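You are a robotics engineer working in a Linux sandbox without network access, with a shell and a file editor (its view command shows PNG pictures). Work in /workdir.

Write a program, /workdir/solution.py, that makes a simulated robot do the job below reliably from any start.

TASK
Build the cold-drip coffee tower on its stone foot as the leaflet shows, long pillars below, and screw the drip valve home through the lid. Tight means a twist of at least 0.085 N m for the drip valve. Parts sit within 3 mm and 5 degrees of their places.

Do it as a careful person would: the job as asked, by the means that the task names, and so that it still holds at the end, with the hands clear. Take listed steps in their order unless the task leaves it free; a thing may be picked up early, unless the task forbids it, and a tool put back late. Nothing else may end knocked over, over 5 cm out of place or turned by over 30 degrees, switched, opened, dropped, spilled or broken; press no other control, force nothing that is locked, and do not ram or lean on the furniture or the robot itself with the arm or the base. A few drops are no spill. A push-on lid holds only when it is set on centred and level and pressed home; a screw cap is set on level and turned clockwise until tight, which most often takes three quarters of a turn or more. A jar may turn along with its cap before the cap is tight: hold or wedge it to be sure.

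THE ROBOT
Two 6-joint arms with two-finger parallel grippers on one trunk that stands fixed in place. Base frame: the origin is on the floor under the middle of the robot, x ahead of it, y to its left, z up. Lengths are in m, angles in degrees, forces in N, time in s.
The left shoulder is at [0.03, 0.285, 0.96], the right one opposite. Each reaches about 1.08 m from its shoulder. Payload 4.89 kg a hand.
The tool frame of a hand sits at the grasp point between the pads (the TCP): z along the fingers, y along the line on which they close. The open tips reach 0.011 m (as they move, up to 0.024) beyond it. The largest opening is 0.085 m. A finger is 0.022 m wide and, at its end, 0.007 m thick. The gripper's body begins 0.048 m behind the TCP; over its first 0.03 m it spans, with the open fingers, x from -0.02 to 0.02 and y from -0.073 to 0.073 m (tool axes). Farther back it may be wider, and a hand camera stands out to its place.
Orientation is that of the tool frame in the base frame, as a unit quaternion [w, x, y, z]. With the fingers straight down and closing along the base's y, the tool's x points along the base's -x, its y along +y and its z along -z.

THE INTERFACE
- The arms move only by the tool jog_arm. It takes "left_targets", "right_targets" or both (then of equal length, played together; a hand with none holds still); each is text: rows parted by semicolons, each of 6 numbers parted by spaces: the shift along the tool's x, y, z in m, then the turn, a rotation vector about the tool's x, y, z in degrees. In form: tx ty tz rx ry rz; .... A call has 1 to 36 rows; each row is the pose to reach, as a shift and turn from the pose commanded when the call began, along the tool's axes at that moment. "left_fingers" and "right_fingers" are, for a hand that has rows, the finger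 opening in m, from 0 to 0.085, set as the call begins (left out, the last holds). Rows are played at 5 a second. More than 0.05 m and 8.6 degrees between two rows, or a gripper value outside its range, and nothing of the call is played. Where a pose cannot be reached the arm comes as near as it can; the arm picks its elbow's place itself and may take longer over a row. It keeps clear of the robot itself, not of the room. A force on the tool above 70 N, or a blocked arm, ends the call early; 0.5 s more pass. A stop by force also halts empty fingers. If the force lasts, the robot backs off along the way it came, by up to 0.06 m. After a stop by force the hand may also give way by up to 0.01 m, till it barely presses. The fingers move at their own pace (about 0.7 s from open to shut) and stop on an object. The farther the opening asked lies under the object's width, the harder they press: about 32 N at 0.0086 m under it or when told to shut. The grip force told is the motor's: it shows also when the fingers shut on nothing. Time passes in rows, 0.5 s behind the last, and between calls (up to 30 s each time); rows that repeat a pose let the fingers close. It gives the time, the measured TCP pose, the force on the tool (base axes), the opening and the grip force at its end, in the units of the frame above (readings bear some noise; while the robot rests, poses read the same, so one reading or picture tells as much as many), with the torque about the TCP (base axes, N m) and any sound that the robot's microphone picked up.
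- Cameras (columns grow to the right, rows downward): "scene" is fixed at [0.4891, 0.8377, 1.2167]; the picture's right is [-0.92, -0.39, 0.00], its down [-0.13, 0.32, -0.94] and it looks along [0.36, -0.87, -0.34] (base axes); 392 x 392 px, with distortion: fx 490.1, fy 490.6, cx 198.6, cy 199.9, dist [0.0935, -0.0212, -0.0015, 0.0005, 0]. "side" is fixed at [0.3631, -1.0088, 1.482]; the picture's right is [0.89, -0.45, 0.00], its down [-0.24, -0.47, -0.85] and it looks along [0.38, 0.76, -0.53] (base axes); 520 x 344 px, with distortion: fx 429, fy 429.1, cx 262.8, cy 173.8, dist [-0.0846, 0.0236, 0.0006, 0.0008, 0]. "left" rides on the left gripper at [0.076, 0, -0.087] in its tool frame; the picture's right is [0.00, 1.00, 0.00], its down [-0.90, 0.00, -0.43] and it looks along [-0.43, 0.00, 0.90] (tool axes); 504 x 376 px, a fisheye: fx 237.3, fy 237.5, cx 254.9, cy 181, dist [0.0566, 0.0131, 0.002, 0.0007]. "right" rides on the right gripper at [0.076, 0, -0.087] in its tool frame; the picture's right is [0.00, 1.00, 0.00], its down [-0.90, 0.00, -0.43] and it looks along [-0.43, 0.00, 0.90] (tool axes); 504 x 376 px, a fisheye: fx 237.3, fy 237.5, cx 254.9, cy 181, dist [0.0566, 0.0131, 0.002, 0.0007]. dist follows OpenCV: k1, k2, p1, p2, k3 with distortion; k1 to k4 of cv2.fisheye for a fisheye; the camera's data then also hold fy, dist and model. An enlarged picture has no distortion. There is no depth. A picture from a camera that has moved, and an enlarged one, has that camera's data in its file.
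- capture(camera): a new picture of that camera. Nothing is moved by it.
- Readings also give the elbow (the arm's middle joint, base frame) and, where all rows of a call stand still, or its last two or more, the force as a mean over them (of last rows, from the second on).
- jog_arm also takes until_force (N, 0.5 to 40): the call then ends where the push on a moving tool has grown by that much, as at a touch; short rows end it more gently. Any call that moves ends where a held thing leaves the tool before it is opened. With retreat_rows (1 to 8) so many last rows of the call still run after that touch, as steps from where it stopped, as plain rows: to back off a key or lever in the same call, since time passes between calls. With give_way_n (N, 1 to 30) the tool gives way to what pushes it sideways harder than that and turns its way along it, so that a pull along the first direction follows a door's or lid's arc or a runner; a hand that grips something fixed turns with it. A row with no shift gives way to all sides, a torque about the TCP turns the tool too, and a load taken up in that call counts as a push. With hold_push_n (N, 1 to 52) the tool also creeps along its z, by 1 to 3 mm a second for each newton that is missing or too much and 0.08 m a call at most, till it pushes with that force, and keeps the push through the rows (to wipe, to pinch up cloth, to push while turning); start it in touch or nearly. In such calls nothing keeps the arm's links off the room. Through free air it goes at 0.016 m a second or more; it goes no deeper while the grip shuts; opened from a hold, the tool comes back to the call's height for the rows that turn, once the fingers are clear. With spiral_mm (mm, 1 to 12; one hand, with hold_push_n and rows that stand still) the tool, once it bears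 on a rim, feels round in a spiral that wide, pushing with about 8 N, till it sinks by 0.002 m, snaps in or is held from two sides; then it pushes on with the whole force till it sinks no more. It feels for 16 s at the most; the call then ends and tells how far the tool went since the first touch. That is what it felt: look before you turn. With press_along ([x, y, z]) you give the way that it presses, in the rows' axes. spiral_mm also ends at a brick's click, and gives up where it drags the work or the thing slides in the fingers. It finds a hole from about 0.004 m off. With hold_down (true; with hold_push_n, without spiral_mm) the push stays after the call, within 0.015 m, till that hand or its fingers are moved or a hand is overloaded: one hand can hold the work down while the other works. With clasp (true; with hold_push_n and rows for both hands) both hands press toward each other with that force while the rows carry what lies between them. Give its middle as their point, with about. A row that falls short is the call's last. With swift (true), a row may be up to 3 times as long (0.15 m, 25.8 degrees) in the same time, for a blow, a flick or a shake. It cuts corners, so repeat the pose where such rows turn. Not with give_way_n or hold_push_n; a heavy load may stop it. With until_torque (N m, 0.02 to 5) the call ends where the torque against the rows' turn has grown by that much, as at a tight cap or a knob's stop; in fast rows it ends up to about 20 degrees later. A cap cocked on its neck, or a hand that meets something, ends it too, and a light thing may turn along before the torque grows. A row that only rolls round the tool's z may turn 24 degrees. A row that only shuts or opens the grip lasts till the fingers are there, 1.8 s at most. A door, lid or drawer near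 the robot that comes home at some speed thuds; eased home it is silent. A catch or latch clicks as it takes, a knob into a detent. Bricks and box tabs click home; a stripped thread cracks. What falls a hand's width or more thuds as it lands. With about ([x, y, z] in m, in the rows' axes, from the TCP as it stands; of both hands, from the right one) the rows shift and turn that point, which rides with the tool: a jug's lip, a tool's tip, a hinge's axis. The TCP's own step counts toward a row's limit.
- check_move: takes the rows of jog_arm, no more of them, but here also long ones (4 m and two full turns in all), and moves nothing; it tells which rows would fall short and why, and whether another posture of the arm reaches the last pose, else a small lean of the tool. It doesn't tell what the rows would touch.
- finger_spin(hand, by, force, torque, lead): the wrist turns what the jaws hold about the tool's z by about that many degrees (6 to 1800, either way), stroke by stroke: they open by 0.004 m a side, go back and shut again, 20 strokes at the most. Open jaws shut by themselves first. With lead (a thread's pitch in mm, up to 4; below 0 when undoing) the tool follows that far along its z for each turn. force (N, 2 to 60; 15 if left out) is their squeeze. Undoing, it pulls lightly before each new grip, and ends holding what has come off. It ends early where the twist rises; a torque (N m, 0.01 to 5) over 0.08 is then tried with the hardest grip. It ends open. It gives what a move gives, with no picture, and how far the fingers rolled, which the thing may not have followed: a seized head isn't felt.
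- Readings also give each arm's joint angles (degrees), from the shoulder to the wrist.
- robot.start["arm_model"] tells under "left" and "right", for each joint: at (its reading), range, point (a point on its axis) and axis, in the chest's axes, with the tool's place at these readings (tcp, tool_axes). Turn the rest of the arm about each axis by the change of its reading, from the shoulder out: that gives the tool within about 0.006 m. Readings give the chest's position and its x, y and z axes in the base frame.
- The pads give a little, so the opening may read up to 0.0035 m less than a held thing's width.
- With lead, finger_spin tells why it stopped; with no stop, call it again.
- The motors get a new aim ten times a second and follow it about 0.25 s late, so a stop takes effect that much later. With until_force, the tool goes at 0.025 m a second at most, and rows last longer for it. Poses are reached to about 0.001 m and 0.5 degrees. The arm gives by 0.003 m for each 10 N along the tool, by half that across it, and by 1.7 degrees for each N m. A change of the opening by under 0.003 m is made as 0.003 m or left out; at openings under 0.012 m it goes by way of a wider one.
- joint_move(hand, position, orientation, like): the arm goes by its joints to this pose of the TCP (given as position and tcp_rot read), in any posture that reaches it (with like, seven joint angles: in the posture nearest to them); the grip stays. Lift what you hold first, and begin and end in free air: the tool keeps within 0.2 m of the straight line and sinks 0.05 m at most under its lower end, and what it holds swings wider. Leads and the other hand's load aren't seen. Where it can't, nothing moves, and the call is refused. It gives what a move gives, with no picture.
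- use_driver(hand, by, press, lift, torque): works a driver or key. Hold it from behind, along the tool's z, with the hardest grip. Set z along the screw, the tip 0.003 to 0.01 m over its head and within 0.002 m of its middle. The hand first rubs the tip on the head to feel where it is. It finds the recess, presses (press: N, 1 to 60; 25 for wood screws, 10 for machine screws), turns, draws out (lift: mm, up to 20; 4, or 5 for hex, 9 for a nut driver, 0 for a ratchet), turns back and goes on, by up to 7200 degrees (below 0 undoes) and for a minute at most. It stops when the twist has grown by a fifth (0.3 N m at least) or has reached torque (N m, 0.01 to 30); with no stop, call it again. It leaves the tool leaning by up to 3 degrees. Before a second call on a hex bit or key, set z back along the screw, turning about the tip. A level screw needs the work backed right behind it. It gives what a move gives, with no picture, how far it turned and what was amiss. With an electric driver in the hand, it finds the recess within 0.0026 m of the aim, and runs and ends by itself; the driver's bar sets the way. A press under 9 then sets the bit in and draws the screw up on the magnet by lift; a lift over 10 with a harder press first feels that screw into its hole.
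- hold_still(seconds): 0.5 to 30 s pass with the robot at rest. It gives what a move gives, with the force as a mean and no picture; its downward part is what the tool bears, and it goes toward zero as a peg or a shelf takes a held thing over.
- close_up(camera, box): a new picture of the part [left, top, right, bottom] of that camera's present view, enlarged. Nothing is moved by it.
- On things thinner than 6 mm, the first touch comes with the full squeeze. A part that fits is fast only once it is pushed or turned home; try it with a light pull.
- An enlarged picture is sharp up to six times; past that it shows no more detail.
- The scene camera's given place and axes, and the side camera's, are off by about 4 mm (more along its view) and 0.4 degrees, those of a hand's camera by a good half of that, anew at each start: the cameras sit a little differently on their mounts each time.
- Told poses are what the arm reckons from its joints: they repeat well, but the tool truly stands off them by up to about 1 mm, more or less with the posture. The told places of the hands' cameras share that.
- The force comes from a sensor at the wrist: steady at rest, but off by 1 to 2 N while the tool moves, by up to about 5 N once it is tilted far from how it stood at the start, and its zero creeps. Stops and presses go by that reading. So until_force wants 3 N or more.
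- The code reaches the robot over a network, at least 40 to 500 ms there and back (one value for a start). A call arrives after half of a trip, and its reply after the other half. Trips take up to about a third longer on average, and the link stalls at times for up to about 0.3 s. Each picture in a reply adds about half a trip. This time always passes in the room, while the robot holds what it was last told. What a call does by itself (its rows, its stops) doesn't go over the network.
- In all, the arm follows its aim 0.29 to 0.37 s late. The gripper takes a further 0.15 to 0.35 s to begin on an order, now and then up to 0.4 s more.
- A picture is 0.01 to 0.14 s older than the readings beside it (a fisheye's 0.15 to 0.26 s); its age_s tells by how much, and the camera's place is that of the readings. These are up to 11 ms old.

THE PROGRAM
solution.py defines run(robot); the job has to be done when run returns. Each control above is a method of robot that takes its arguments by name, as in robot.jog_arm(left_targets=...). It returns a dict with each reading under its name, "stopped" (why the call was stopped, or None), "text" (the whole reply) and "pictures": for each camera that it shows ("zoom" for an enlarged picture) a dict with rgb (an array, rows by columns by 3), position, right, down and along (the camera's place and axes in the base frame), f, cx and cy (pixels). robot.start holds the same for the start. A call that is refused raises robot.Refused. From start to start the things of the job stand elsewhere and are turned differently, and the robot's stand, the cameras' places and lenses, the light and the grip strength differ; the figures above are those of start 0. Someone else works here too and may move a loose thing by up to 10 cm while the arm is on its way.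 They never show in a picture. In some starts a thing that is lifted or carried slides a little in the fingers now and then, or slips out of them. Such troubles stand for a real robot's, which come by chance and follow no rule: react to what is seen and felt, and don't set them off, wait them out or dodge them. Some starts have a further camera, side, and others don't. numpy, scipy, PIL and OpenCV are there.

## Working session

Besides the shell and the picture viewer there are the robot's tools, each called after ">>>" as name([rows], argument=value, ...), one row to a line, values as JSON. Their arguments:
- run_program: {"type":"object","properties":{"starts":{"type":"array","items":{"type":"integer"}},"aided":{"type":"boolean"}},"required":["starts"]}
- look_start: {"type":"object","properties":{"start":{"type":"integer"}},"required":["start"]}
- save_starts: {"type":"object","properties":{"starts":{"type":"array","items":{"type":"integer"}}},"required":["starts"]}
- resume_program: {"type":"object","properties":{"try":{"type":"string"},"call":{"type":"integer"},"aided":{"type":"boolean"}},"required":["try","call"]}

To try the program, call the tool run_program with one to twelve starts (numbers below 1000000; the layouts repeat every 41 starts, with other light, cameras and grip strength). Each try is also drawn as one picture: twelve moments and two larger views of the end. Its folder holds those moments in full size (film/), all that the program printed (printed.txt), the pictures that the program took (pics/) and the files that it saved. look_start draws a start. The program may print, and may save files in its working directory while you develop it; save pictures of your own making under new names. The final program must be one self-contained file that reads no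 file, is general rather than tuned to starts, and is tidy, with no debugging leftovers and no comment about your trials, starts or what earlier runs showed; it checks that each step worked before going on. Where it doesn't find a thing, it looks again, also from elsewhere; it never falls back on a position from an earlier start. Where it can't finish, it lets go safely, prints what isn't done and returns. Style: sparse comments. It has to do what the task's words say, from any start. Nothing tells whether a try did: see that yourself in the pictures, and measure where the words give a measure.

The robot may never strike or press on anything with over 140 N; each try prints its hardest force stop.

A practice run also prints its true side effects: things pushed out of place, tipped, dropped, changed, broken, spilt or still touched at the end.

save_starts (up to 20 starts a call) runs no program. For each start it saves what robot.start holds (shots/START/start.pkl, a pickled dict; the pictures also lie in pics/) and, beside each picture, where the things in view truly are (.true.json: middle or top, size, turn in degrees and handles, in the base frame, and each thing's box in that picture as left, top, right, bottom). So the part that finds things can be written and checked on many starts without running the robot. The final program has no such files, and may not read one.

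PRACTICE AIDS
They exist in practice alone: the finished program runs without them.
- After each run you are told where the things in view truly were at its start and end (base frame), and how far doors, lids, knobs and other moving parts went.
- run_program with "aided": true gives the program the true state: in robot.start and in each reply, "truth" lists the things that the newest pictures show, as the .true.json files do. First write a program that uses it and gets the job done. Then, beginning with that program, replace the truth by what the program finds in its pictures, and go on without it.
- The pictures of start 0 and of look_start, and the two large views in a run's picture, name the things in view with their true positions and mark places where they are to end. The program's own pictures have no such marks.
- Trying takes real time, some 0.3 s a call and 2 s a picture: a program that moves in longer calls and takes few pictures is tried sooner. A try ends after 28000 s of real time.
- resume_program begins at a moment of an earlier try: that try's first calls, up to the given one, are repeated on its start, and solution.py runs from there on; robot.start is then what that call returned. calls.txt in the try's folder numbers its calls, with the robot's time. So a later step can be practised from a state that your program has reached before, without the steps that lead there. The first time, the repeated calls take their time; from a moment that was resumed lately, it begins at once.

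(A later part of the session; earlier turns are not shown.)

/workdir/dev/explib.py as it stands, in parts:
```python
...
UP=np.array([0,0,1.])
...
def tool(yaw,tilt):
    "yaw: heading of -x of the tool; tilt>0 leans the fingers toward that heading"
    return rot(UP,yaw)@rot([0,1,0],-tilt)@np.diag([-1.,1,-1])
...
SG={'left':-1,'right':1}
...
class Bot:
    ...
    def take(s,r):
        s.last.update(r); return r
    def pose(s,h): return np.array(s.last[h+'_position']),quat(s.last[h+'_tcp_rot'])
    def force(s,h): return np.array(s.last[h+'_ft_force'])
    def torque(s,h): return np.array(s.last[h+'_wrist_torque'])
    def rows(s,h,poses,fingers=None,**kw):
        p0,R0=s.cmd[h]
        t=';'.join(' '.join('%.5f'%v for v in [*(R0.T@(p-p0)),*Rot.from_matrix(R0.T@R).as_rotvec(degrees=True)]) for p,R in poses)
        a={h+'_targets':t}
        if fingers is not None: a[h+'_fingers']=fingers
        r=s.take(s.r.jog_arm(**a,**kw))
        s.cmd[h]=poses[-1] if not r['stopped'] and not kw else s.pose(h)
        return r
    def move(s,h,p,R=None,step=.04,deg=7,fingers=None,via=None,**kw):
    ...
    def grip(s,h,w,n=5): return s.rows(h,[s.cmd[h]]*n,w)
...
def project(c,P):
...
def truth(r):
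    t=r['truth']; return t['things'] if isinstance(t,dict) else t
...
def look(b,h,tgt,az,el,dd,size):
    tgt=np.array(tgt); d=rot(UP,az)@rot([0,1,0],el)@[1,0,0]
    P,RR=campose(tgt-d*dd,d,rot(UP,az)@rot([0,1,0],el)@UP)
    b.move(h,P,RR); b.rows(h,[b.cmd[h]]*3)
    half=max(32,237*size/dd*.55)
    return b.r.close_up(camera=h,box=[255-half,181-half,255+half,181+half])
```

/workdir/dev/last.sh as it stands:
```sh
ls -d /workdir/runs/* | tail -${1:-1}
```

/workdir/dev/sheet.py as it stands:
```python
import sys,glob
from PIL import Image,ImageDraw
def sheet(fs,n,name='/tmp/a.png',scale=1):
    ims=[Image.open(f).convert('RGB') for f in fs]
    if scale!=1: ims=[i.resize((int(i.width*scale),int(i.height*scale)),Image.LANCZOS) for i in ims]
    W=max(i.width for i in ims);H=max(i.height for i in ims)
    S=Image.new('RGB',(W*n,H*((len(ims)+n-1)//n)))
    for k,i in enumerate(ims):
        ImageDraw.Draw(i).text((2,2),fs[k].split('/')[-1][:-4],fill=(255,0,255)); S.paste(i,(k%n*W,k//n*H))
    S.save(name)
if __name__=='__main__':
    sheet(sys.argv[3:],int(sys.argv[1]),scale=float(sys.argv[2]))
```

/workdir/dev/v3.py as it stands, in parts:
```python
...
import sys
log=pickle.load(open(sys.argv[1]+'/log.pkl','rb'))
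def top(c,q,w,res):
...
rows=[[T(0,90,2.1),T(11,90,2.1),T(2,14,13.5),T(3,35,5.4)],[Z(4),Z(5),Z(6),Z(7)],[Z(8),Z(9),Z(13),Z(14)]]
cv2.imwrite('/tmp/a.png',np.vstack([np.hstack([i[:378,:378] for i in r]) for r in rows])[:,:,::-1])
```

>>> run_program(starts=[29], aided=true)

```text
start 29: the program ran to its end; ended at 105 s after 57 calls; force stops 0; side effects: tower lid is still touched; tower valve is still touched; picture: runs/011_start29/film.png
truly, at the start (base frame, m): tower foot middle [0.785, -0.03, 0.752], turned -90.0 degrees; long pillar middle [0.895, -0.195, 0.812], turned -90.0 degrees; long pillar middle [0.895, -0.265, 0.812], turned -90.0 degrees; long pillar middle [0.895, -0.335, 0.812], turned -90.0 degrees; ring shelf middle [0.782, 0.179, 0.757], turned -90.0 degrees; short pillar middle [0.83, -0.195, 0.795], turned -90.0 degrees; short pillar middle [0.83, -0.265, 0.795], turned -90.0 degrees; short pillar middle [0.83, -0.335, 0.795], turned -90.0 degrees; ring shelf middle [0.918, 0.311, 0.757], turned -90.0 degrees; coffee carafe middle [0.724, 0.377, 0.791], turned -159.0 degrees; grounds beaker middle [0.744, -0.205, 0.786], turned -90.0 degrees; stemmed filter middle [0.742, -0.305, 0.793], turned -90.0 degrees; water globe middle [0.949, 0.004, 0.781], turned 129.0 degrees; globe lid middle [0.885, -0.409, 0.761], turned 109.0 degrees; drip valve middle [0.742, -0.4, 0.803], turned 90.0 degrees; wide glassware board middle [0.85, 0.245, 0.744], turned -90.0 degrees
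truly, at the end (base frame, m): tower foot middle [0.785, -0.03, 0.752], turned -90.0 degrees; long pillar middle [0.895, -0.195, 0.812], turned -90.0 degrees; long pillar middle [0.895, -0.265, 0.812], turned -90.0 degrees; long pillar middle [0.895, -0.335, 0.812], turned -90.0 degrees; ring shelf middle [0.782, 0.179, 0.757], turned -90.0 degrees; short pillar middle [0.83, -0.195, 0.795], turned -90.0 degrees; short pillar middle [0.83, -0.265, 0.795], turned -90.0 degrees; short pillar middle [0.83, -0.335, 0.795], turned -89.0 degrees; ring shelf middle [0.918, 0.311, 0.757], turned -90.0 degrees; coffee carafe middle [0.724, 0.377, 0.791], turned -159.0 degrees; grounds beaker middle [0.744, -0.205, 0.786], turned -90.0 degrees; stemmed filter middle [0.742, -0.305, 0.793], turned -90.0 degrees; water globe middle [0.62, -0.051, 0.781], turned 129.0 degrees; globe lid middle [0.619, -0.051, 0.828], turned 130.0 degrees; drip valve middle [0.619, -0.051, 0.803], turned 115.0 degrees; pillar board middle [0.81, -0.305, 0.756], turned -90.0 degrees
water globe 0.0559 26.8
   (0, 0) [ 0.1 -0.2  8.1] [ 1.  -0.5  0.4] [ 0.7 -0.4  4.5] 25.4
[('globe', [0.621, -0.05, 0.781], [0.74, 0.822], 129.0, 0)]
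globe lid 0.0248 27.0
   (0, 0) [ 0.  -0.6 12.3] [0.  0.7 2.3] [0.6 0.3 0.7] 60.4
[('globe', [0.621, -0.05, 0.781], [0.74, 0.822], 129.0, 0), ('e lid', [0.62, -0.049, 0.828], [0.815, 0.841], 131.0, 0)]
drip valve 0.0252 27.2
[('globe', [0.621, -0.05, 0.781], [0.74, 0.822], 129.0, 0), ('e lid', [0.62, -0.049, 0.828], [0.815, 0.841], 131.0, 0), ('valve', [0.619, -0.052, 0.902], [0.846, 0.957], 115.0, 2)]
[ 0.6201     -0.0501      0.81987183] [-0.3 -0.2 -1.1]
[ 0.6204     -0.0504      0.79437183] [-0.6  0.8 -1. ]
[ 0.6205     -0.0499      0.76957183] [ 0.   0.5 -0.6]
[ 0.6206     -0.0496      0.74677183] [0.  0.4 3.9]
STOP stopped in row 4 (right hand): the force on the tool changed by as much as was asked; the commanded pose now lies on the row's line, as far along as the tool got
[ 0.6209     -0.0504      0.74677183] [-0.7 -0.2 -0.5]
[('globe', [0.62, -0.051, 0.781], [0.74, 0.822], 129.0, 0), ('e lid', [0.619, -0.051, 0.828], [0.815, 0.841], 130.0, 0), ('valve', [0.62, -0.051, 0.803], [0.748, 0.859], 115.0, 1)]
```

```bash
cd /workdir/dev; cat > e9.py <<'EOF'
def run(robot):
    b=Bot(robot); h='right'
    def tr(r): return [(t['name'][-5:],t['foot_top_z'][1],t['yaw'],t['tilt']) for t in truth(r) if t['name'] in ['water globe','globe lid','drip valve']]
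    robot.capture(camera=h)
    p=b.pose(h)[0]
    for s in range(8):
        b.grip(h,.036); b.move(h,p,tool(25+60,0),deg=20); r=b.rows(h,[b.cmd[h]]*2); t0=b.torque(h); f0=b.force(h); b.grip(h,.012)
        for k in range(1,4):
            r=b.move(h,p-UP*.0005*k,tool(85-40*k,0),deg=8); 
            print(s,k,b.pose(h)[0][2],np.round(b.force(h)-f0,1),np.round(b.torque(h),2),t0[2],tr(r))
        p=p-UP*.0007
    print(r['text'][:300])
EOF
cat explib.py e9.py > ../solution.py
```

```text
(no output)
```

>>> resume_program(try="runs/011_start29", call=57, aided=true)

```text
start 29: the program ran to its end; ended at 219 s after 57 calls; force stops 0; side effects: tower lid is still touched; tower valve is still touched; picture: runs/012_start29/film.png
truly, at the start (base frame, m): tower foot middle [0.785, -0.03, 0.752], turned -90.0 degrees; long pillar middle [0.895, -0.195, 0.812], turned -90.0 degrees; long pillar middle [0.895, -0.265, 0.812], turned -90.0 degrees; long pillar middle [0.895, -0.335, 0.812], turned -90.0 degrees; ring shelf middle [0.782, 0.179, 0.757], turned -90.0 degrees; short pillar middle [0.83, -0.195, 0.795], turned -90.0 degrees; short pillar middle [0.83, -0.265, 0.795], turned -90.0 degrees; short pillar middle [0.83, -0.335, 0.795], turned -90.0 degrees; ring shelf middle [0.918, 0.311, 0.757], turned -90.0 degrees; coffee carafe middle [0.724, 0.377, 0.791], turned -159.0 degrees; grounds beaker middle [0.744, -0.205, 0.786], turned -90.0 degrees; stemmed filter middle [0.742, -0.305, 0.793], turned -90.0 degrees; water globe middle [0.949, 0.004, 0.781], turned 129.0 degrees; globe lid middle [0.885, -0.409, 0.761], turned 109.0 degrees; drip valve middle [0.742, -0.4, 0.803], turned 90.0 degrees; wide glassware board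 middle [0.85, 0.245, 0.744], turned -90.0 degrees
truly, at the end (base frame, m): tower foot middle [0.785, -0.03, 0.752], turned -90.0 degrees; long pillar middle [0.895, -0.195, 0.812], turned -90.0 degrees; long pillar middle [0.895, -0.265, 0.812], turned -90.0 degrees; long pillar middle [0.895, -0.335, 0.812], turned -90.0 degrees; ring shelf middle [0.782, 0.179, 0.757], turned -90.0 degrees; short pillar middle [0.83, -0.195, 0.795], turned -90.0 degrees; short pillar middle [0.83, -0.265, 0.795], turned -90.0 degrees; short pillar middle [0.83, -0.335, 0.795], turned -89.0 degrees; ring shelf middle [0.918, 0.311, 0.757], turned -90.0 degrees; coffee carafe middle [0.724, 0.377, 0.791], turned -159.0 degrees; grounds beaker middle [0.744, -0.205, 0.786], turned -90.0 degrees; stemmed filter middle [0.742, -0.305, 0.793], turned -90.0 degrees; water globe middle [0.62, -0.05, 0.781], turned -18.0 degrees; globe lid middle [0.62, -0.05, 0.828], turned 71.0 degrees; drip valve middle [0.62, -0.05, 0.801], turned -123.0 degrees; pillar board middle [0.81, -0.305, 0.756], turned -90.0 degrees
ve', 0.857, 156.0, 0)]
2 3 0.8623 [-0.5 -1.1  3.8] [-0.15 -0.14  0.02] -0.01 [('globe', 0.822, 20.0, 0), ('e lid', 0.841, -77.0, 0), ('valve', 0.857, 116.0, 0)]
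3 1 0.8621 [-0.1  0.2  2.2] [-0.12 -0.02  0.03] -0.01 [('globe', 0.822, -1.0, 0), ('e lid', 0.841, -117.0, 0), ('valve', 0.857, 76.0, 0)]
3 2 0.862 [-0.1 -0.8  3.2] [ 0.03 -0.05  0.02] -0.01 [('globe', 0.822, -1.0, 0), ('e lid', 0.841, -157.0, 0), ('valve', 0.857, 36.0, 0)]
3 3 0.8618 [0.4 0.  2.8] [-0.1   0.01  0.04] -0.01 [('globe', 0.822, -1.0, 0), ('e lid', 0.841, 163.0, 0), ('valve', 0.857, -4.0, 0)]
4 1 0.8616 [ 0.  -0.6  2.8] [ 0.01 -0.03  0.  ] 0.0 [('globe', 0.822, -2.0, 0), ('e lid', 0.841, 125.0, 0), ('valve', 0.857, -44.0, 0)]
4 2 0.8615 [0.2 0.  3.2] [-0.08  0.01  0.03] 0.0 [('globe', 0.822, -2.0, 0), ('e lid', 0.841, 97.0, 0), ('valve', 0.857, -84.0, 0)]
4 3 0.8614 [ 0.6 -1.1  2.9] [-0.14 -0.1   0.02] 0.0 [('globe', 0.822, -3.0, 0), ('e lid', 0.841, 58.0, 0), ('valve', 0.857, -124.0, 0)]
5 1 0.8609 [-0.2 -0.1  2.8] [-0.07 -0.08  0.02] 0.0 [('globe', 0.822, -12.0, 0), ('e lid', 0.841, 17.0, 0), ('valve', 0.857, -163.0, 0)]
5 2 0.8608 [0.4 0.2 2.4] [-0.24 -0.1   0.03] 0.0 [('globe', 0.822, -13.0, 0), ('e lid', 0.841, -23.0, 0), ('valve', 0.857, 157.0, 0)]
5 3 0.8606 [-0.3 -0.4  2.3] [-0.02 -0.05  0.03] 0.0 [('globe', 0.822, -13.0, 0), ('e lid', 0.841, -63.0, 0), ('valve', 0.856, 117.0, 0)]
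6 1 0.8602 [ 0.3 -0.2  2.7] [0.01 0.01 0.02] 0.0 [('globe', 0.822, -13.0, 0), ('e lid', 0.841, -102.0, 0), ('valve', 0.856, 77.0, 0)]
6 2 0.8601 [0.9 0.5 2.9] [-0.05  0.07  0.01] 0.0 [('globe', 0.822, -14.0, 0), ('e lid', 0.841, -139.0, 0), ('valve', 0.856, 37.0, 0)]
6 3 0.86 [-0.2  0.2  4.9] [-0.07  0.01  0.02] 0.0 [('globe', 0.822, -14.0, 0), ('e lid', 0.841, -167.0, 0), ('valve', 0.856, -3.0, 0)]
7 1 0.8588 [ 0.3  0.3 -0.2] [-0.03 -0.03  0.01] -0.01 [('globe', 0.822, -16.0, 0), ('e lid', 0.841, 152.0, 0), ('valve', 0.856, -43.0, 0)]
7 2 0.8587 [ 0.4  0.6 -0.2] [-0.1  -0.01 -0.01] -0.01 [('globe', 0.822, -17.0, 0), ('e lid', 0.841, 112.0, 0), ('valve', 0.856, -83.0, 0)]
7 3 0.8585 [0.  0.3 3. ] [-0.11 -0.03  0.04] -0.01 [('globe', 0.822, -18.0, 0), ('e lid', 0.841, 71.0, 0), ('valve', 0.856, -123.0, 0)]
time_s: 218.5
left_position: [0.6014, 0.3498, 1.1482]
left_tcp_rot: [0.129, 0.001, 0.992, 0.0]
left_ft_force: [-0.2, -0.6, -0.2]
left_wrist_torque: [0.08, -0.06, 0.04]
left_grip_width: 0.0695
left_grip_force: 0.0
left_joint angles: [-7.8, -3.0, 0.0, 97.0, 108.7, 88.0, -7.6]
left_elbow: [0.0388, 0.40
```

```bash
cd /workdir; cat $(dev/last.sh)/printed.txt | head -14
```

```text
0 1 0.8644 [ 1.  -0.8  2.2] [-0.09 -0.13  0.01] 0.0 [('globe', 0.822, 127.0, 0), ('e lid', 0.841, 128.0, 0), ('valve', 0.858, 75.0, 0)]
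0 2 0.8643 [0.  0.5 3.6] [-0.04 -0.04  0.01] 0.0 [('globe', 0.822, 120.0, 0), ('e lid', 0.841, 122.0, 0), ('valve', 0.858, 36.0, 0)]
0 3 0.8642 [-0.8  1.3  3.2] [0.03 0.08 0.03] 0.0 [('globe', 0.822, 117.0, 0), ('e lid', 0.841, 119.0, 0), ('valve', 0.858, -4.0, 0)]
1 1 0.8635 [-0.5 -0.3  2.1] [-0.07  0.    0.01] -0.01 [('globe', 0.822, 79.0, 0), ('e lid', 0.841, 80.0, 0), ('valve', 0.858, -45.0, 0)]
1 2 0.8635 [ 0.3 -0.2  2.4] [-0.01 -0.08  0.05] -0.01 [('globe', 0.822, 62.0, 0), ('e lid', 0.841, 62.0, 0), ('valve', 0.858, -85.0, 0)]
1 3 0.864 [-1.  -1.   5.8] [ 0.06 -0.09  0.05] -0.01 [('globe', 0.822, 34.0, 0), ('e lid', 0.841, 34.0, 0), ('valve', 0.858, -124.0, 0)]
2 1 0.8625 [-0.4  0.2 -0.2] [0.05 0.04 0.01] -0.01 [('globe', 0.822, 24.0, 0), ('e lid', 0.841, 3.0, 0), ('valve', 0.858, -164.0, 0)]
2 2 0.8624 [-0.2 -1.1  2.6] [ 0.01 -0.05  0.02] -0.01 [('globe', 0.822, 21.0, 0), ('e lid', 0.841, -37.0, 0), ('valve', 0.857, 156.0, 0)]
2 3 0.8623 [-0.5 -1.1  3.8] [-0.15 -0.14  0.02] -0.01 [('globe', 0.822, 20.0, 0), ('e lid', 0.841, -77.0, 0), ('valve', 0.857, 116.0, 0)]
3 1 0.8621 [-0.1  0.2  2.2] [-0.12 -0.02  0.03] -0.01 [('globe', 0.822, -1.0, 0), ('e lid', 0.841, -117.0, 0), ('valve', 0.857, 76.0, 0)]
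3 2 0.862 [-0.1 -0.8  3.2] [ 0.03 -0.05  0.02] -0.01 [('globe', 0.822, -1.0, 0), ('e lid', 0.841, -157.0, 0), ('valve', 0.857, 36.0, 0)]
3 3 0.8618 [0.4 0.  2.8] [-0.1   0.01  0.04] -0.01 [('globe', 0.822, -1.0, 0), ('e lid', 0.841, 163.0, 0), ('valve', 0.857, -4.0, 0)]
4 1 0.8616 [ 0.  -0.6  2.8] [ 0.01 -0.03  0.  ] 0.0 [('globe', 0.822, -2.0, 0), ('e lid', 0.841, 125.0, 0), ('valve', 0.857, -44.0, 0)]
4 2 0.8615 [0.2 0.  3.2] [-0.08  0.01  0.03] 0.0 [('globe', 0.822, -2.0, 0), ('e lid', 0.841, 97.0, 0), ('valve', 0.857, -84.0, 0)]
```

```bash
cd /workdir/dev; tail -1 $(./last.sh)/calls.txt; cat > e9.py <<'EOF'
def run(robot):
    b=Bot(robot); h='right'
    def tr(r): return [(t['foot_top_z'][1],t['yaw']) for t in truth(r) if t['name'] in ['water globe','globe lid','drip valve']]
    robot.capture(camera=h)
    p=b.pose(h)[0]; p[2]=.8685
    for s in range(7):
        b.grip(h,.036); b.move(h,p,tool(25+60,0),deg=8); r=b.rows(h,[b.cmd[h]]*2); t0=b.torque(h); f0=b.force(h); b.grip(h,.012)
        for k in range(1,3):
            r=b.move(h,p-UP*.0001*k,tool(85-60*k,0),deg=8); 
            print(s,k,b.pose(h)[0][2],np.round(b.force(h)-f0,1),b.torque(h)[2],t0[2],tr(r))
    o=[]
    b.grip(h,.036)
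    for k in range(12): b.take(robot.hold_still(seconds=.5)); o.append(b.torque(h))
    print(np.array(o).T)
EOF
cat explib.py e9.py > ../solution.py
```

```text
114 218.5 s jog_arm
```

>>> resume_program(try="runs/012_start29", call=114, aided=true)

```text
start 29: the program ran to its end; ended at 342 s after 56 calls; force stops 0; side effects: none; picture: runs/013_start29/film.png
truly, at the start (base frame, m): tower foot middle [0.785, -0.03, 0.752], turned -90.0 degrees; long pillar middle [0.895, -0.195, 0.812], turned -90.0 degrees; long pillar middle [0.895, -0.265, 0.812], turned -90.0 degrees; long pillar middle [0.895, -0.335, 0.812], turned -90.0 degrees; ring shelf middle [0.782, 0.179, 0.757], turned -90.0 degrees; short pillar middle [0.83, -0.195, 0.795], turned -90.0 degrees; short pillar middle [0.83, -0.265, 0.795], turned -90.0 degrees; short pillar middle [0.83, -0.335, 0.795], turned -90.0 degrees; ring shelf middle [0.918, 0.311, 0.757], turned -90.0 degrees; coffee carafe middle [0.724, 0.377, 0.791], turned -159.0 degrees; grounds beaker middle [0.744, -0.205, 0.786], turned -90.0 degrees; stemmed filter middle [0.742, -0.305, 0.793], turned -90.0 degrees; water globe middle [0.949, 0.004, 0.781], turned 129.0 degrees; globe lid middle [0.885, -0.409, 0.761], turned 109.0 degrees; drip valve middle [0.742, -0.4, 0.803], turned 90.0 degrees; wide glassware board middle [0.85, 0.245, 0.744], turned -90.0 degrees
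truly, at the end (base frame, m): tower foot middle [0.785, -0.03, 0.752], turned -90.0 degrees; long pillar middle [0.895, -0.195, 0.812], turned -90.0 degrees; long pillar middle [0.895, -0.265, 0.812], turned -90.0 degrees; long pillar middle [0.895, -0.335, 0.812], turned -90.0 degrees; ring shelf middle [0.782, 0.179, 0.757], turned -90.0 degrees; short pillar middle [0.83, -0.195, 0.795], turned -90.0 degrees; short pillar middle [0.83, -0.265, 0.795], turned -90.0 degrees; short pillar middle [0.83, -0.335, 0.795], turned -89.0 degrees; ring shelf middle [0.918, 0.311, 0.757], turned -90.0 degrees; coffee carafe middle [0.724, 0.377, 0.791], turned -159.0 degrees; grounds beaker middle [0.744, -0.205, 0.786], turned -90.0 degrees; stemmed filter middle [0.742, -0.305, 0.793], turned -90.0 degrees; water globe middle [0.62, -0.05, 0.781], turned 131.0 degrees; globe lid middle [0.62, -0.05, 0.828], turned -140.0 degrees; drip valve middle [0.62, -0.05, 0.8], turned 119.0 degrees; pillar board middle [0.81, -0.305, 0.756], turned -90.0 degrees
0 1 0.8675 [ 0.1 -0.4  0.3] 0.0 0.0 [(0.822, -23.0), (0.841, 66.0), (0.856, 177.0)]
0 2 0.8674 [0.5 0.4 0.1] 0.01 0.0 [(0.822, -28.0), (0.841, 62.0), (0.856, 117.0)]
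1 1 0.8678 [ 0.  -0.1 -0.3] -0.01 -0.01 [(0.822, -31.0), (0.841, 58.0), (0.855, 57.0)]
1 2 0.8676 [ 0.4 -0.4  0.6] -0.01 -0.01 [(0.822, -39.0), (0.841, 50.0), (0.855, -3.0)]
2 1 0.8675 [ 0.1  0.5 -0.2] -0.02 0.01 [(0.822, -59.0), (0.841, 30.0), (0.855, -62.0)]
2 2 0.8675 [-0.6  0.1  0. ] 0.02 0.01 [(0.822, -116.0), (0.841, -27.0), (0.855, -122.0)]
3 1 0.8683 [0.1 0.4 0.1] 0.0 0.0 [(0.822, -173.0), (0.841, -83.0), (0.855, 178.0)]
3 2 0.8682 [0.7 0.  3. ] 0.05 0.0 [(0.822, 130.0), (0.841, -141.0), (0.855, 118.0)]
4 1 0.8675 [0.1 0.1 0.1] -0.01 -0.01 [(0.822, 70.0), (0.841, 159.0), (0.855, 58.0)]
4 2 0.8675 [-0.8  0.6  0.3] 0.0 -0.01 [(0.822, 10.0), (0.841, 99.0), (0.855, -1.0)]
5 1 0.8679 [-0.2 -0.4  0.2] 0.01 -0.01 [(0.822, -50.0), (0.841, 40.0), (0.855, -61.0)]
5 2 0.8679 [-0.2 -0.1  0.9] 0.02 -0.01 [(0.822, -110.0), (0.841, -20.0), (0.855, -121.0)]
6 1 0.8675 [0.3 0.6 0.4] 0.0 -0.02 [(0.822, -169.0), (0.841, -80.0), (0.855, 179.0)]
6 2 0.8675 [0.2 0.3 0.1] 0.02 -0.02 [(0.822, 131.0), (0.841, -140.0), (0.855, 119.0)]
[[-0.13 -0.14 -0.16 -0.15 -0.12 -0.15 -0.12 -0.14 -0.15 -0.11 -0.11 -0.1 ]
 [-0.08 -0.06 -0.07 -0.08 -0.07 -0.07 -0.08 -0.1  -0.06 -0.05 -0.07 -0.08]
 [-0.01  0.   -0.01 -0.01 -0.01 -0.01 -0.02 -0.02 -0.02 -0.01 -0.01 -0.01]]
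```

```bash
cd /workdir/dev; tail -1 $(./last.sh)/calls.txt; cat > e9.py <<'EOF'
def run(robot):
    b=Bot(robot); h='right'
    def tr(r):
        d={t['name']:t for t in truth(r)}; g,l,v=[d[n] for n in ['water globe','globe lid','drip valve']]
        return g['yaw'],l['yaw'],'rel',(v['yaw']-g['yaw']+180)%360-180,v['foot_top_z'][1]
    robot.capture(camera=h)
    p=b.pose(h)[0]; p[2]=.869
    for push in (.002,.004,.006,.009):
        b.grip(h,.036); b.move(h,p,tool(25+40,0),deg=8); r=b.rows(h,[b.cmd[h]]*2); t0=b.torque(h); f0=b.force(h); b.grip(h,.0)
        b.move(h,p-UP*push,step=.001)
        for k in range(0,6):
            r=b.move(h,p-UP*push,tool(65-8*k,0),deg=4); 
            print(push,k,b.pose(h)[0][2],np.round(b.force(h)-f0,1),round(b.torque(h)[2]-t0[2],2),tr(r),[k for k in r if 'sound' in k or 'heard' in k])
        r=b.move(h,p,step=.001); print(' eased',round(b.torque(h)[2]-t0[2],2),tr(r))
    b.grip(h,.036)
EOF
cat explib.py e9.py > ../solution.py
```

```text
170 341.9 s hold_still
```

>>> resume_program(try="runs/013_start29", call=170, aided=true)

```text
start 29: the program ran to its end; ended at 430 s after 50 calls; force stops 0; side effects: none; picture: runs/014_start29/film.png
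truly, at the start (base frame, m): tower foot middle [0.785, -0.03, 0.752], turned -90.0 degrees; long pillar middle [0.895, -0.195, 0.812], turned -90.0 degrees; long pillar middle [0.895, -0.265, 0.812], turned -90.0 degrees; long pillar middle [0.895, -0.335, 0.812], turned -90.0 degrees; ring shelf middle [0.782, 0.179, 0.757], turned -90.0 degrees; short pillar middle [0.83, -0.195, 0.795], turned -90.0 degrees; short pillar middle [0.83, -0.265, 0.795], turned -90.0 degrees; short pillar middle [0.83, -0.335, 0.795], turned -90.0 degrees; ring shelf middle [0.918, 0.311, 0.757], turned -90.0 degrees; coffee carafe middle [0.724, 0.377, 0.791], turned -159.0 degrees; grounds beaker middle [0.744, -0.205, 0.786], turned -90.0 degrees; stemmed filter middle [0.742, -0.305, 0.793], turned -90.0 degrees; water globe middle [0.949, 0.004, 0.781], turned 129.0 degrees; globe lid middle [0.885, -0.409, 0.761], turned 109.0 degrees; drip valve middle [0.742, -0.4, 0.803], turned 90.0 degrees; wide glassware board middle [0.85, 0.245, 0.744], turned -90.0 degrees
truly, at the end (base frame, m): tower foot middle [0.785, -0.03, 0.752], turned -90.0 degrees; long pillar middle [0.895, -0.195, 0.812], turned -90.0 degrees; long pillar middle [0.895, -0.265, 0.812], turned -90.0 degrees; long pillar middle [0.895, -0.335, 0.812], turned -90.0 degrees; ring shelf middle [0.782, 0.179, 0.757], turned -90.0 degrees; short pillar middle [0.83, -0.195, 0.795], turned -90.0 degrees; short pillar middle [0.83, -0.265, 0.795], turned -90.0 degrees; short pillar middle [0.83, -0.335, 0.795], turned -89.0 degrees; ring shelf middle [0.918, 0.311, 0.757], turned -90.0 degrees; coffee carafe middle [0.724, 0.377, 0.791], turned -159.0 degrees; grounds beaker middle [0.744, -0.205, 0.786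], turned -90.0 degrees; stemmed filter middle [0.742, -0.305, 0.793], turned -90.0 degrees; water globe middle [0.62, -0.05, 0.781], turned 8.0 degrees; globe lid middle [0.62, -0.05, 0.828], turned 98.0 degrees; drip valve middle [0.62, -0.05, 0.8], turned -19.0 degrees; pillar board middle [0.81, -0.305, 0.756], turned -90.0 degrees
0.002 0 0.8687 [-0.3 -0.3  2.5] 0.0 (131.0, -140.0, 'rel', -12.0, 0.855) []
0.002 1 0.8686 [-0.5 -0.9  4.6] 0.05 (124.0, -147.0, 'rel', -12.0, 0.855) []
0.002 2 0.8686 [0.1 0.1 4.9] 0.07 (116.0, -155.0, 'rel', -12.0, 0.855) []
0.002 3 0.8686 [ 0.1 -0.3  5. ] 0.08 (108.0, -163.0, 'rel', -13.0, 0.855) []
0.002 4 0.8686 [ 0.2 -0.9  4.2] 0.06 (100.0, -171.0, 'rel', -13.0, 0.855) []
0.002 5 0.8687 [-0.2 -0.6  4.7] 0.08 (92.0, -179.0, 'rel', -12.0, 0.855) []
 eased 0.0 (92.0, -179.0, 'rel', -13.0, 0.855)
0.004 0 0.8688 [-0.6 -0.5  6.6] 0.0 (92.0, -179.0, 'rel', -13.0, 0.855) []
0.004 1 0.8687 [-0.9 -0.5  8.7] 0.11 (89.0, 178.0, 'rel', -17.0, 0.855) []
0.004 2 0.8686 [-0.2  0.4  8.2] 0.08 (82.0, 171.0, 'rel', -18.0, 0.855) []
0.004 3 0.8687 [-0.5 -1.   8.3] 0.1 (74.0, 163.0, 'rel', -18.0, 0.855) []
0.004 4 0.8687 [0.2 0.8 6. ] 0.09 (67.0, 156.0, 'rel', -19.0, 0.855) []
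0.004 5 0.8687 [0.4 0.1 5.9] 0.08 (58.0, 148.0, 'rel', -18.0, 0.855) []
 eased 0.02 (58.0, 147.0, 'rel', -18.0, 0.855)
0.006 0 0.8692 [-2.2 -1.1 12.5] 0.0 (58.0, 147.0, 'rel', -18.0, 0.855) []
0.006 1 0.868 [-1.1  1.2  8.3] 0.09 (58.0, 147.0, 'rel', -18.0, 0.855) []
0.006 2 0.8678 [-0.5  0.   8.9] 0.14 (54.0, 144.0, 'rel', -21.0, 0.855) []
0.006 3 0.8676 [0.4 1.  8.7] 0.1 (47.0, 137.0, 'rel', -21.0, 0.855) []
0.006 4 0.8676 [ 1.1 -0.4  7.9] 0.1 (40.0, 129.0, 'rel', -22.0, 0.855) []
0.006 5 0.8676 [ 0.  -0.2  7. ] 0.1 (33.0, 122.0, 'rel', -22.0, 0.855) []
 eased 0.0 (32.0, 121.0, 'rel', -22.0, 0.856)
0.009 0 0.8682 [-3.2 -1.7 17.7] -0.01 (32.0, 121.0, 'rel', -22.0, 0.855) []
0.009 1 0.8661 [-2.9 -0.7 13.8] 0.05 (32.0, 121.0, 'rel', -22.0, 0.855) []
0.009 2 0.8657 [-2.3  0.7 11.8] 0.1 (29.0, 119.0, 'rel', -25.0, 0.855) []
0.009 3 0.8657 [-1.2  0.5 12.4] 0.17 (25.0, 114.0, 'rel', -28.0, 0.855) []
0.009 4 0.8656 [-0.2  0.9 10.1] 0.14 (17.0, 106.0, 'rel', -28.0, 0.855) []
0.009 5 0.8656 [-1.   0.4 10.9] 0.13 (9.0, 98.0, 'rel', -28.0, 0.855) []
 eased 0.0 (9.0, 98.0, 'rel', -28.0, 0.857)
```

```bash
cd /workdir
cd dev; cat > e10.py <<'EOF'
def run(robot):
    b=Bot(robot); log=[]
    p=np.array([.6,-.15,1.0])
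    for w,yaw in ((.085,90),(.018,90),(.05,0)):
        b.move('right',p,tool(yaw,0),fingers=w)
        r=look(b,'left',p+UP*.09,-90,0,.55,.4)
        log.append((w,r['pictures']['zoom'],b.pose('right')))
        log.append((w,robot.capture(camera='right')['pictures']['right'],b.pose('right')))
    pickle.dump(log,open('log.pkl','wb'))
EOF
cat explib.py e10.py > ../solution.py; cat > v4.py <<'EOF'
from explib import *
import sys
log=pickle.load(open(sys.argv[1]+'/log.pkl','rb')); ims=[]
for (w,c,(p,R)),ax in zip(log[::2],(1,1,0)):
    res=2; A,Z=np.meshgrid(np.arange(-110,130,1/res),np.arange(-260,30,1/res))
    P=p+A.reshape(-1,1)*.001*R[:,ax]+Z.reshape(-1,1)*.001*R[:,2]
    uv=project(c,P).astype(np.float32)
    im=cv2.remap(c['rgb'],uv[:,0].reshape(A.shape),uv[:,1].reshape(A.shape),cv2.INTER_CUBIC)
    im=(255*(im/255.)**.6).astype(np.uint8)
    for z in range(-260,30,20):
        for a in range(-100,130,20): cv2.circle(im,((a+110)*res,(z+260)*res),1,(255,0,0) if a and z else (0,255,0),-1)
        cv2.putText(im,str(z),(0,(z+260)*res+4),0,.35,(255,0,0))
    ims.append(im)
cv2.imwrite('/tmp/a.png',np.hstack(ims)[:,:,::-1])
# leaflet corners
EOF
```

```text
(no output)
```

>>> run_program(starts=[29], aided=true)

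```text
start 29: the program ran to its end; ended at 22 s after 15 calls; force stops 0; side effects: none; picture: runs/015_start29/film.png
truly, at the start (base frame, m): tower foot middle [0.785, -0.03, 0.752], turned -90.0 degrees; long pillar middle [0.895, -0.195, 0.812], turned -90.0 degrees; long pillar middle [0.895, -0.265, 0.812], turned -90.0 degrees; long pillar middle [0.895, -0.335, 0.812], turned -90.0 degrees; ring shelf middle [0.782, 0.179, 0.757], turned -90.0 degrees; short pillar middle [0.83, -0.195, 0.795], turned -90.0 degrees; short pillar middle [0.83, -0.265, 0.795], turned -90.0 degrees; short pillar middle [0.83, -0.335, 0.795], turned -90.0 degrees; ring shelf middle [0.918, 0.311, 0.757], turned -90.0 degrees; coffee carafe middle [0.724, 0.377, 0.791], turned -159.0 degrees; grounds beaker middle [0.744, -0.205, 0.786], turned -90.0 degrees; stemmed filter middle [0.742, -0.305, 0.793], turned -90.0 degrees; water globe middle [0.949, 0.004, 0.781], turned 129.0 degrees; globe lid middle [0.885, -0.409, 0.761], turned 109.0 degrees; drip valve middle [0.742, -0.4, 0.803], turned 90.0 degrees; wide glassware board middle [0.85, 0.245, 0.744], turned -90.0 degrees
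truly, at the end (base frame, m): tower foot middle [0.785, -0.03, 0.752], turned -90.0 degrees; long pillar middle [0.895, -0.195, 0.812], turned -90.0 degrees; long pillar middle [0.895, -0.265, 0.812], turned -90.0 degrees; long pillar middle [0.895, -0.335, 0.812], turned -90.0 degrees; ring shelf middle [0.782, 0.179, 0.757], turned -90.0 degrees; short pillar middle [0.83, -0.195, 0.795], turned -90.0 degrees; short pillar middle [0.83, -0.265, 0.795], turned -90.0 degrees; short pillar middle [0.83, -0.335, 0.795], turned -90.0 degrees; ring shelf middle [0.918, 0.311, 0.757], turned -90.0 degrees; coffee carafe middle [0.724, 0.377, 0.791], turned -159.0 degrees; grounds beaker middle [0.744, -0.205, 0.786], turned -90.0 degrees; stemmed filter middle [0.742, -0.305, 0.793], turned -90.0 degrees; water globe middle [0.949, 0.004, 0.781], turned 129.0 degrees; globe lid middle [0.885, -0.409, 0.761], turned 109.0 degrees; drip valve middle [0.742, -0.4, 0.803], turned 90.0 degrees; pillar board middle [0.81, -0.305, 0.756], turned -90.0 degrees
```

```bash
cd /workdir/dev; python3 v4.py $(./last.sh)
```

```text
(no output)
```

View /tmp/a.png

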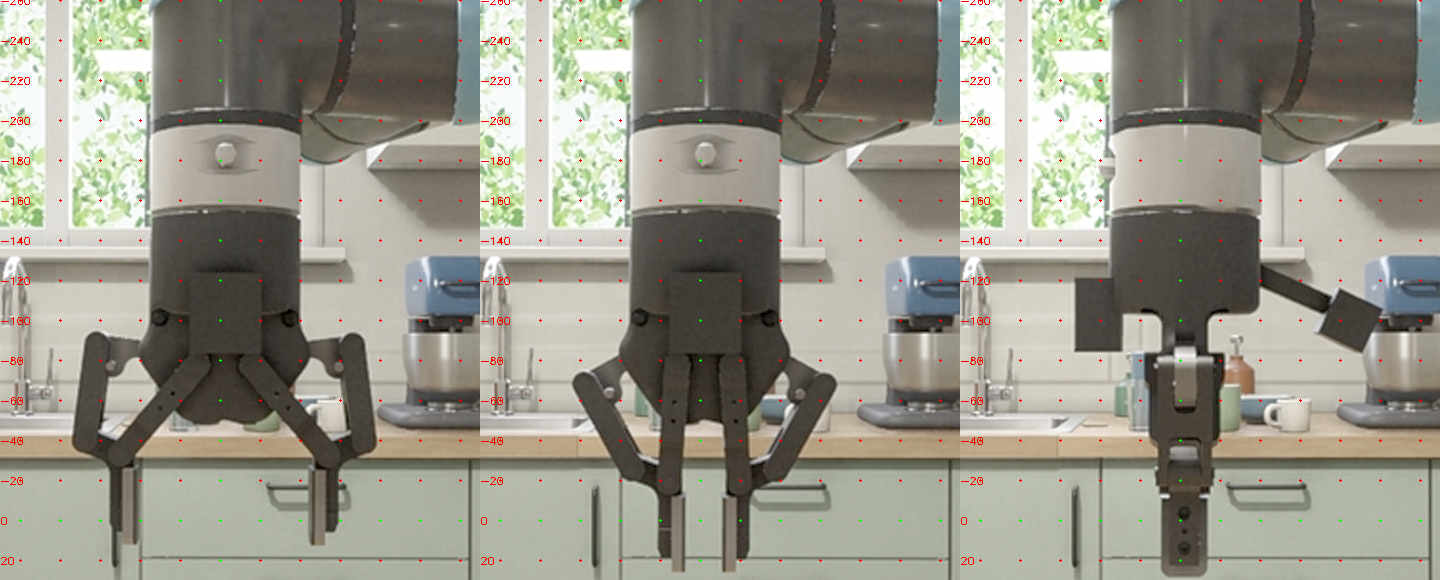

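```bash
cd /workdir/dev; cat > e11.py <<'EOF'
def run(robot):
    b=Bot(robot); log=[]
    for h in ('left','right'):
        s=SG[h]; q=b.cmd[h][0].copy(); q[2]=max(q[2],1.05); b.move(h,q); b.move(h,[.5,-s*.5,1.1],tool(0,15))
    for h,ys in (('left',((.40,-5),(.12,-5))),('right',((-.44,5),(-.17,5)))):
        for y,yaw in ys:
            b.move(h,[.70,y,1.02],tool(yaw,22)); b.rows(h,[b.cmd[h]]*2)
            r=robot.capture(camera=h)
            log.append((h,r['pictures'][h],b.pose(h),b.last[h+'_grip_width'],truth(r)))
        b.move(h,[.5,-SG[h]*.5,1.1],tool(0,15))
    pickle.dump(log,open('log.pkl','wb'))
EOF
cat explib.py e11.py > ../solution.py
```

```text
(no output)
```

>>> run_program(starts=[41], aided=true)

```text
start 41: the program ran to its end; ended at 26 s after 18 calls; force stops 0; side effects: none; picture: runs/016_start41/film.png
truly, at the start (base frame, m): tower foot middle [0.835, -0.13, 0.752], turned -90.0 degrees; long pillar middle [0.945, -0.295, 0.812], turned -90.0 degrees; long pillar middle [0.945, -0.365, 0.812], turned -90.0 degrees; long pillar middle [0.945, -0.435, 0.812], turned -90.0 degrees; ring shelf middle [0.832, 0.079, 0.757], turned -90.0 degrees; short pillar middle [0.88, -0.295, 0.795], turned -90.0 degrees; short pillar middle [0.88, -0.365, 0.795], turned -90.0 degrees; short pillar middle [0.88, -0.435, 0.795], turned -90.0 degrees; ring shelf middle [1.016, 0.236, 0.757], turned -170.0 degrees; coffee carafe middle [0.801, 0.275, 0.791], turned -96.0 degrees; grounds beaker middle [0.794, -0.305, 0.786], turned -90.0 degrees; stemmed filter middle [0.792, -0.405, 0.793], turned -90.0 degrees; water globe middle [1.0, 0.011, 0.789], turned -148.0 degrees; globe lid middle [1.013, -0.393, 0.753],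 turned 164.0 degrees; drip valve middle [0.792, -0.5, 0.803], turned 90.0 degrees; wide glassware board middle [0.9, 0.145, 0.744], turned -90.0 degrees
truly, at the end (base frame, m): tower foot middle [0.835, -0.13, 0.752], turned -90.0 degrees; long pillar middle [0.945, -0.295, 0.812], turned -90.0 degrees; long pillar middle [0.945, -0.365, 0.812], turned -90.0 degrees; long pillar middle [0.945, -0.435, 0.812], turned -90.0 degrees; ring shelf middle [0.832, 0.079, 0.757], turned -90.0 degrees; short pillar middle [0.88, -0.295, 0.795], turned -90.0 degrees; short pillar middle [0.88, -0.365, 0.795], turned -90.0 degrees; short pillar middle [0.88, -0.435, 0.795], turned -90.0 degrees; ring shelf middle [1.016, 0.236, 0.757], turned -170.0 degrees; coffee carafe middle [0.801, 0.275, 0.791], turned -96.0 degrees; grounds beaker middle [0.794, -0.305, 0.786], turned -90.0 degrees; stemmed filter middle [0.792, -0.405, 0.793], turned -90.0 degrees; water globe middle [1.0, 0.011, 0.789], turned -148.0 degrees; globe lid middle [1.013, -0.393, 0.753], turned 164.0 degrees; drip valve middle [0.792, -0.5, 0.803], turned 90.0 degrees
```

```bash
cd /workdir/dev; python3 sheet.py 2 1.3 $(ls $(./last.sh)/pics/*.png | grep -v 000_); python3 -c "
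import pickle,glob,json
for l in pickle.load(open('$(./last.sh)/log.pkl','rb')): print([t for t in l[4] if 'leaf' in t['name'] or 'board' in t['name']])
for f in glob.glob('../shots/*/pics/*.true.json'):
    for t in json.load(open(f))['things']:
        if 'leaf' in t['name']: print(f,t)
" | head -8
```

```text
[{'name': 'wide glassware board', 'centre': [0.9, 0.145, 0.744], 'size': [0.31, 0.31, 0.008], 'yaw': -90.0, 'tilt': 0, 'foot_top_z': [0.74, 0.748]}]
[{'name': 'wide glassware board', 'centre': [0.9, 0.145, 0.744], 'size': [0.31, 0.31, 0.008], 'yaw': -90.0, 'tilt': 0, 'foot_top_z': [0.74, 0.748]}]
[{'name': 'pillar board', 'centre': [0.86, -0.405, 0.756], 'size': [0.3, 0.22, 0.033], 'yaw': -90.0, 'tilt': 0, 'foot_top_z': [0.74, 0.773]}]
[{'name': 'pillar board', 'centre': [0.86, -0.405, 0.756], 'size': [0.3, 0.22, 0.033], 'yaw': -90.0, 'tilt': 0, 'foot_top_z': [0.74, 0.773]}]
```

View /tmp/a.png

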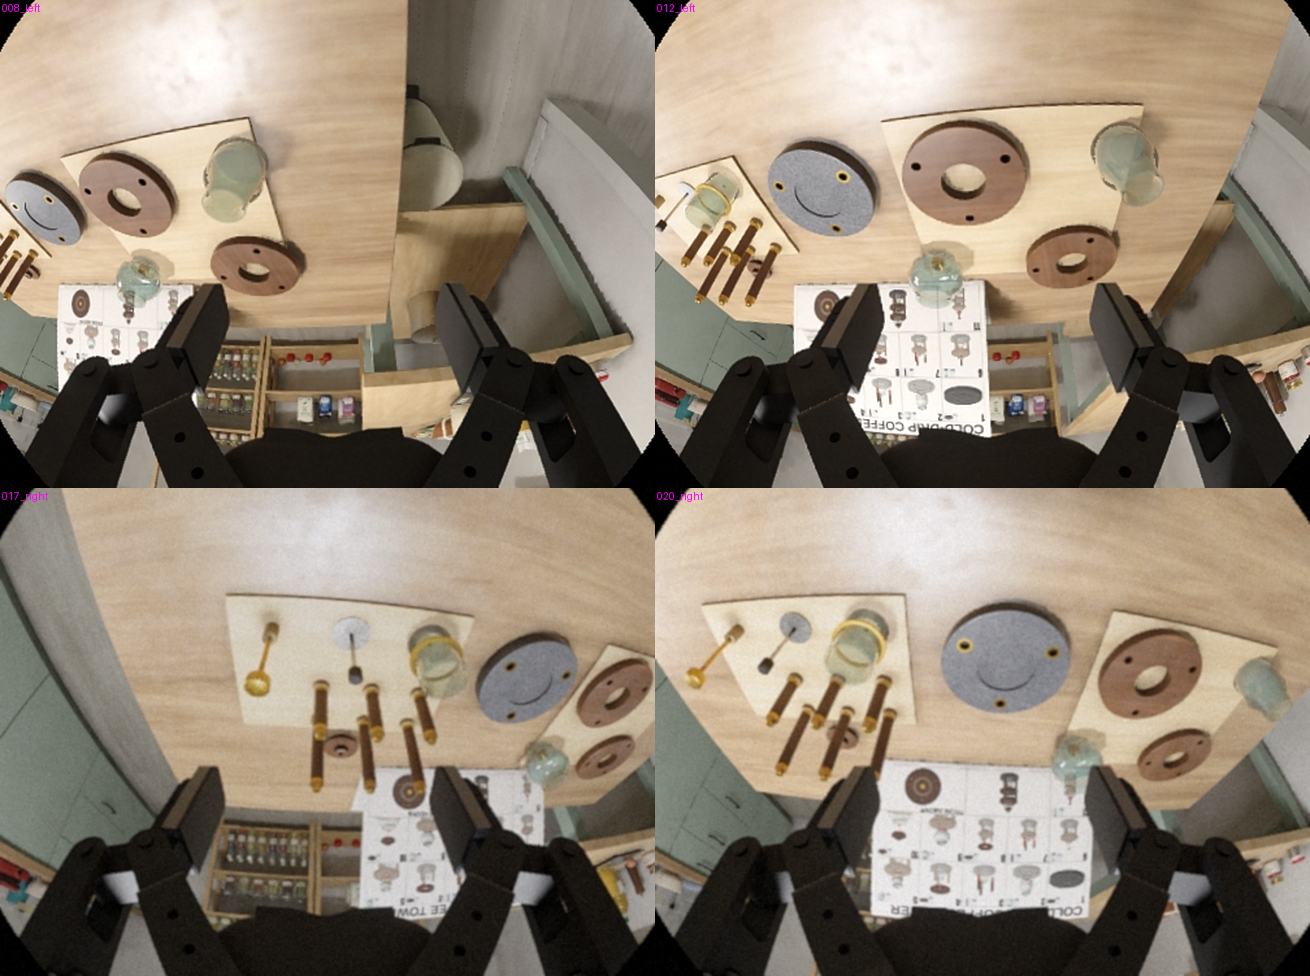

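```bash
cd /workdir/dev; cat > e11.py <<'EOF'
def run(robot):
    b=Bot(robot); log=[]
    for h in ('left','right'):
        s=SG[h]; q=b.cmd[h][0].copy(); q[2]=max(q[2],1.05); b.move(h,q); b.move(h,[.5,-s*.5,1.1],tool(0,15))
    for h,ys in (('left',((.68,.40,-5,18),(.86,.36,-5,18),(.85,.10,-15,20),(.68,.12,-10,18))),('right',((.68,-.44,5,18),(.87,-.46,5,18),(.86,-.22,10,20),(.68,-.17,10,18)))):
        for x,y,yaw,t in ys:
            b.move(h,[x,y,1.0],tool(yaw,t)); b.rows(h,[b.cmd[h]]*2)
            r=robot.capture(camera=h)
            log.append((h,r['pictures'][h],b.pose(h),b.last[h+'_grip_width'],truth(r)))
        b.move(h,[.5,-SG[h]*.5,1.1],tool(0,15))
    pickle.dump(log,open('log.pkl','wb'))
EOF
cat explib.py e11.py > ../solution.py
```

```text
(no output)
```

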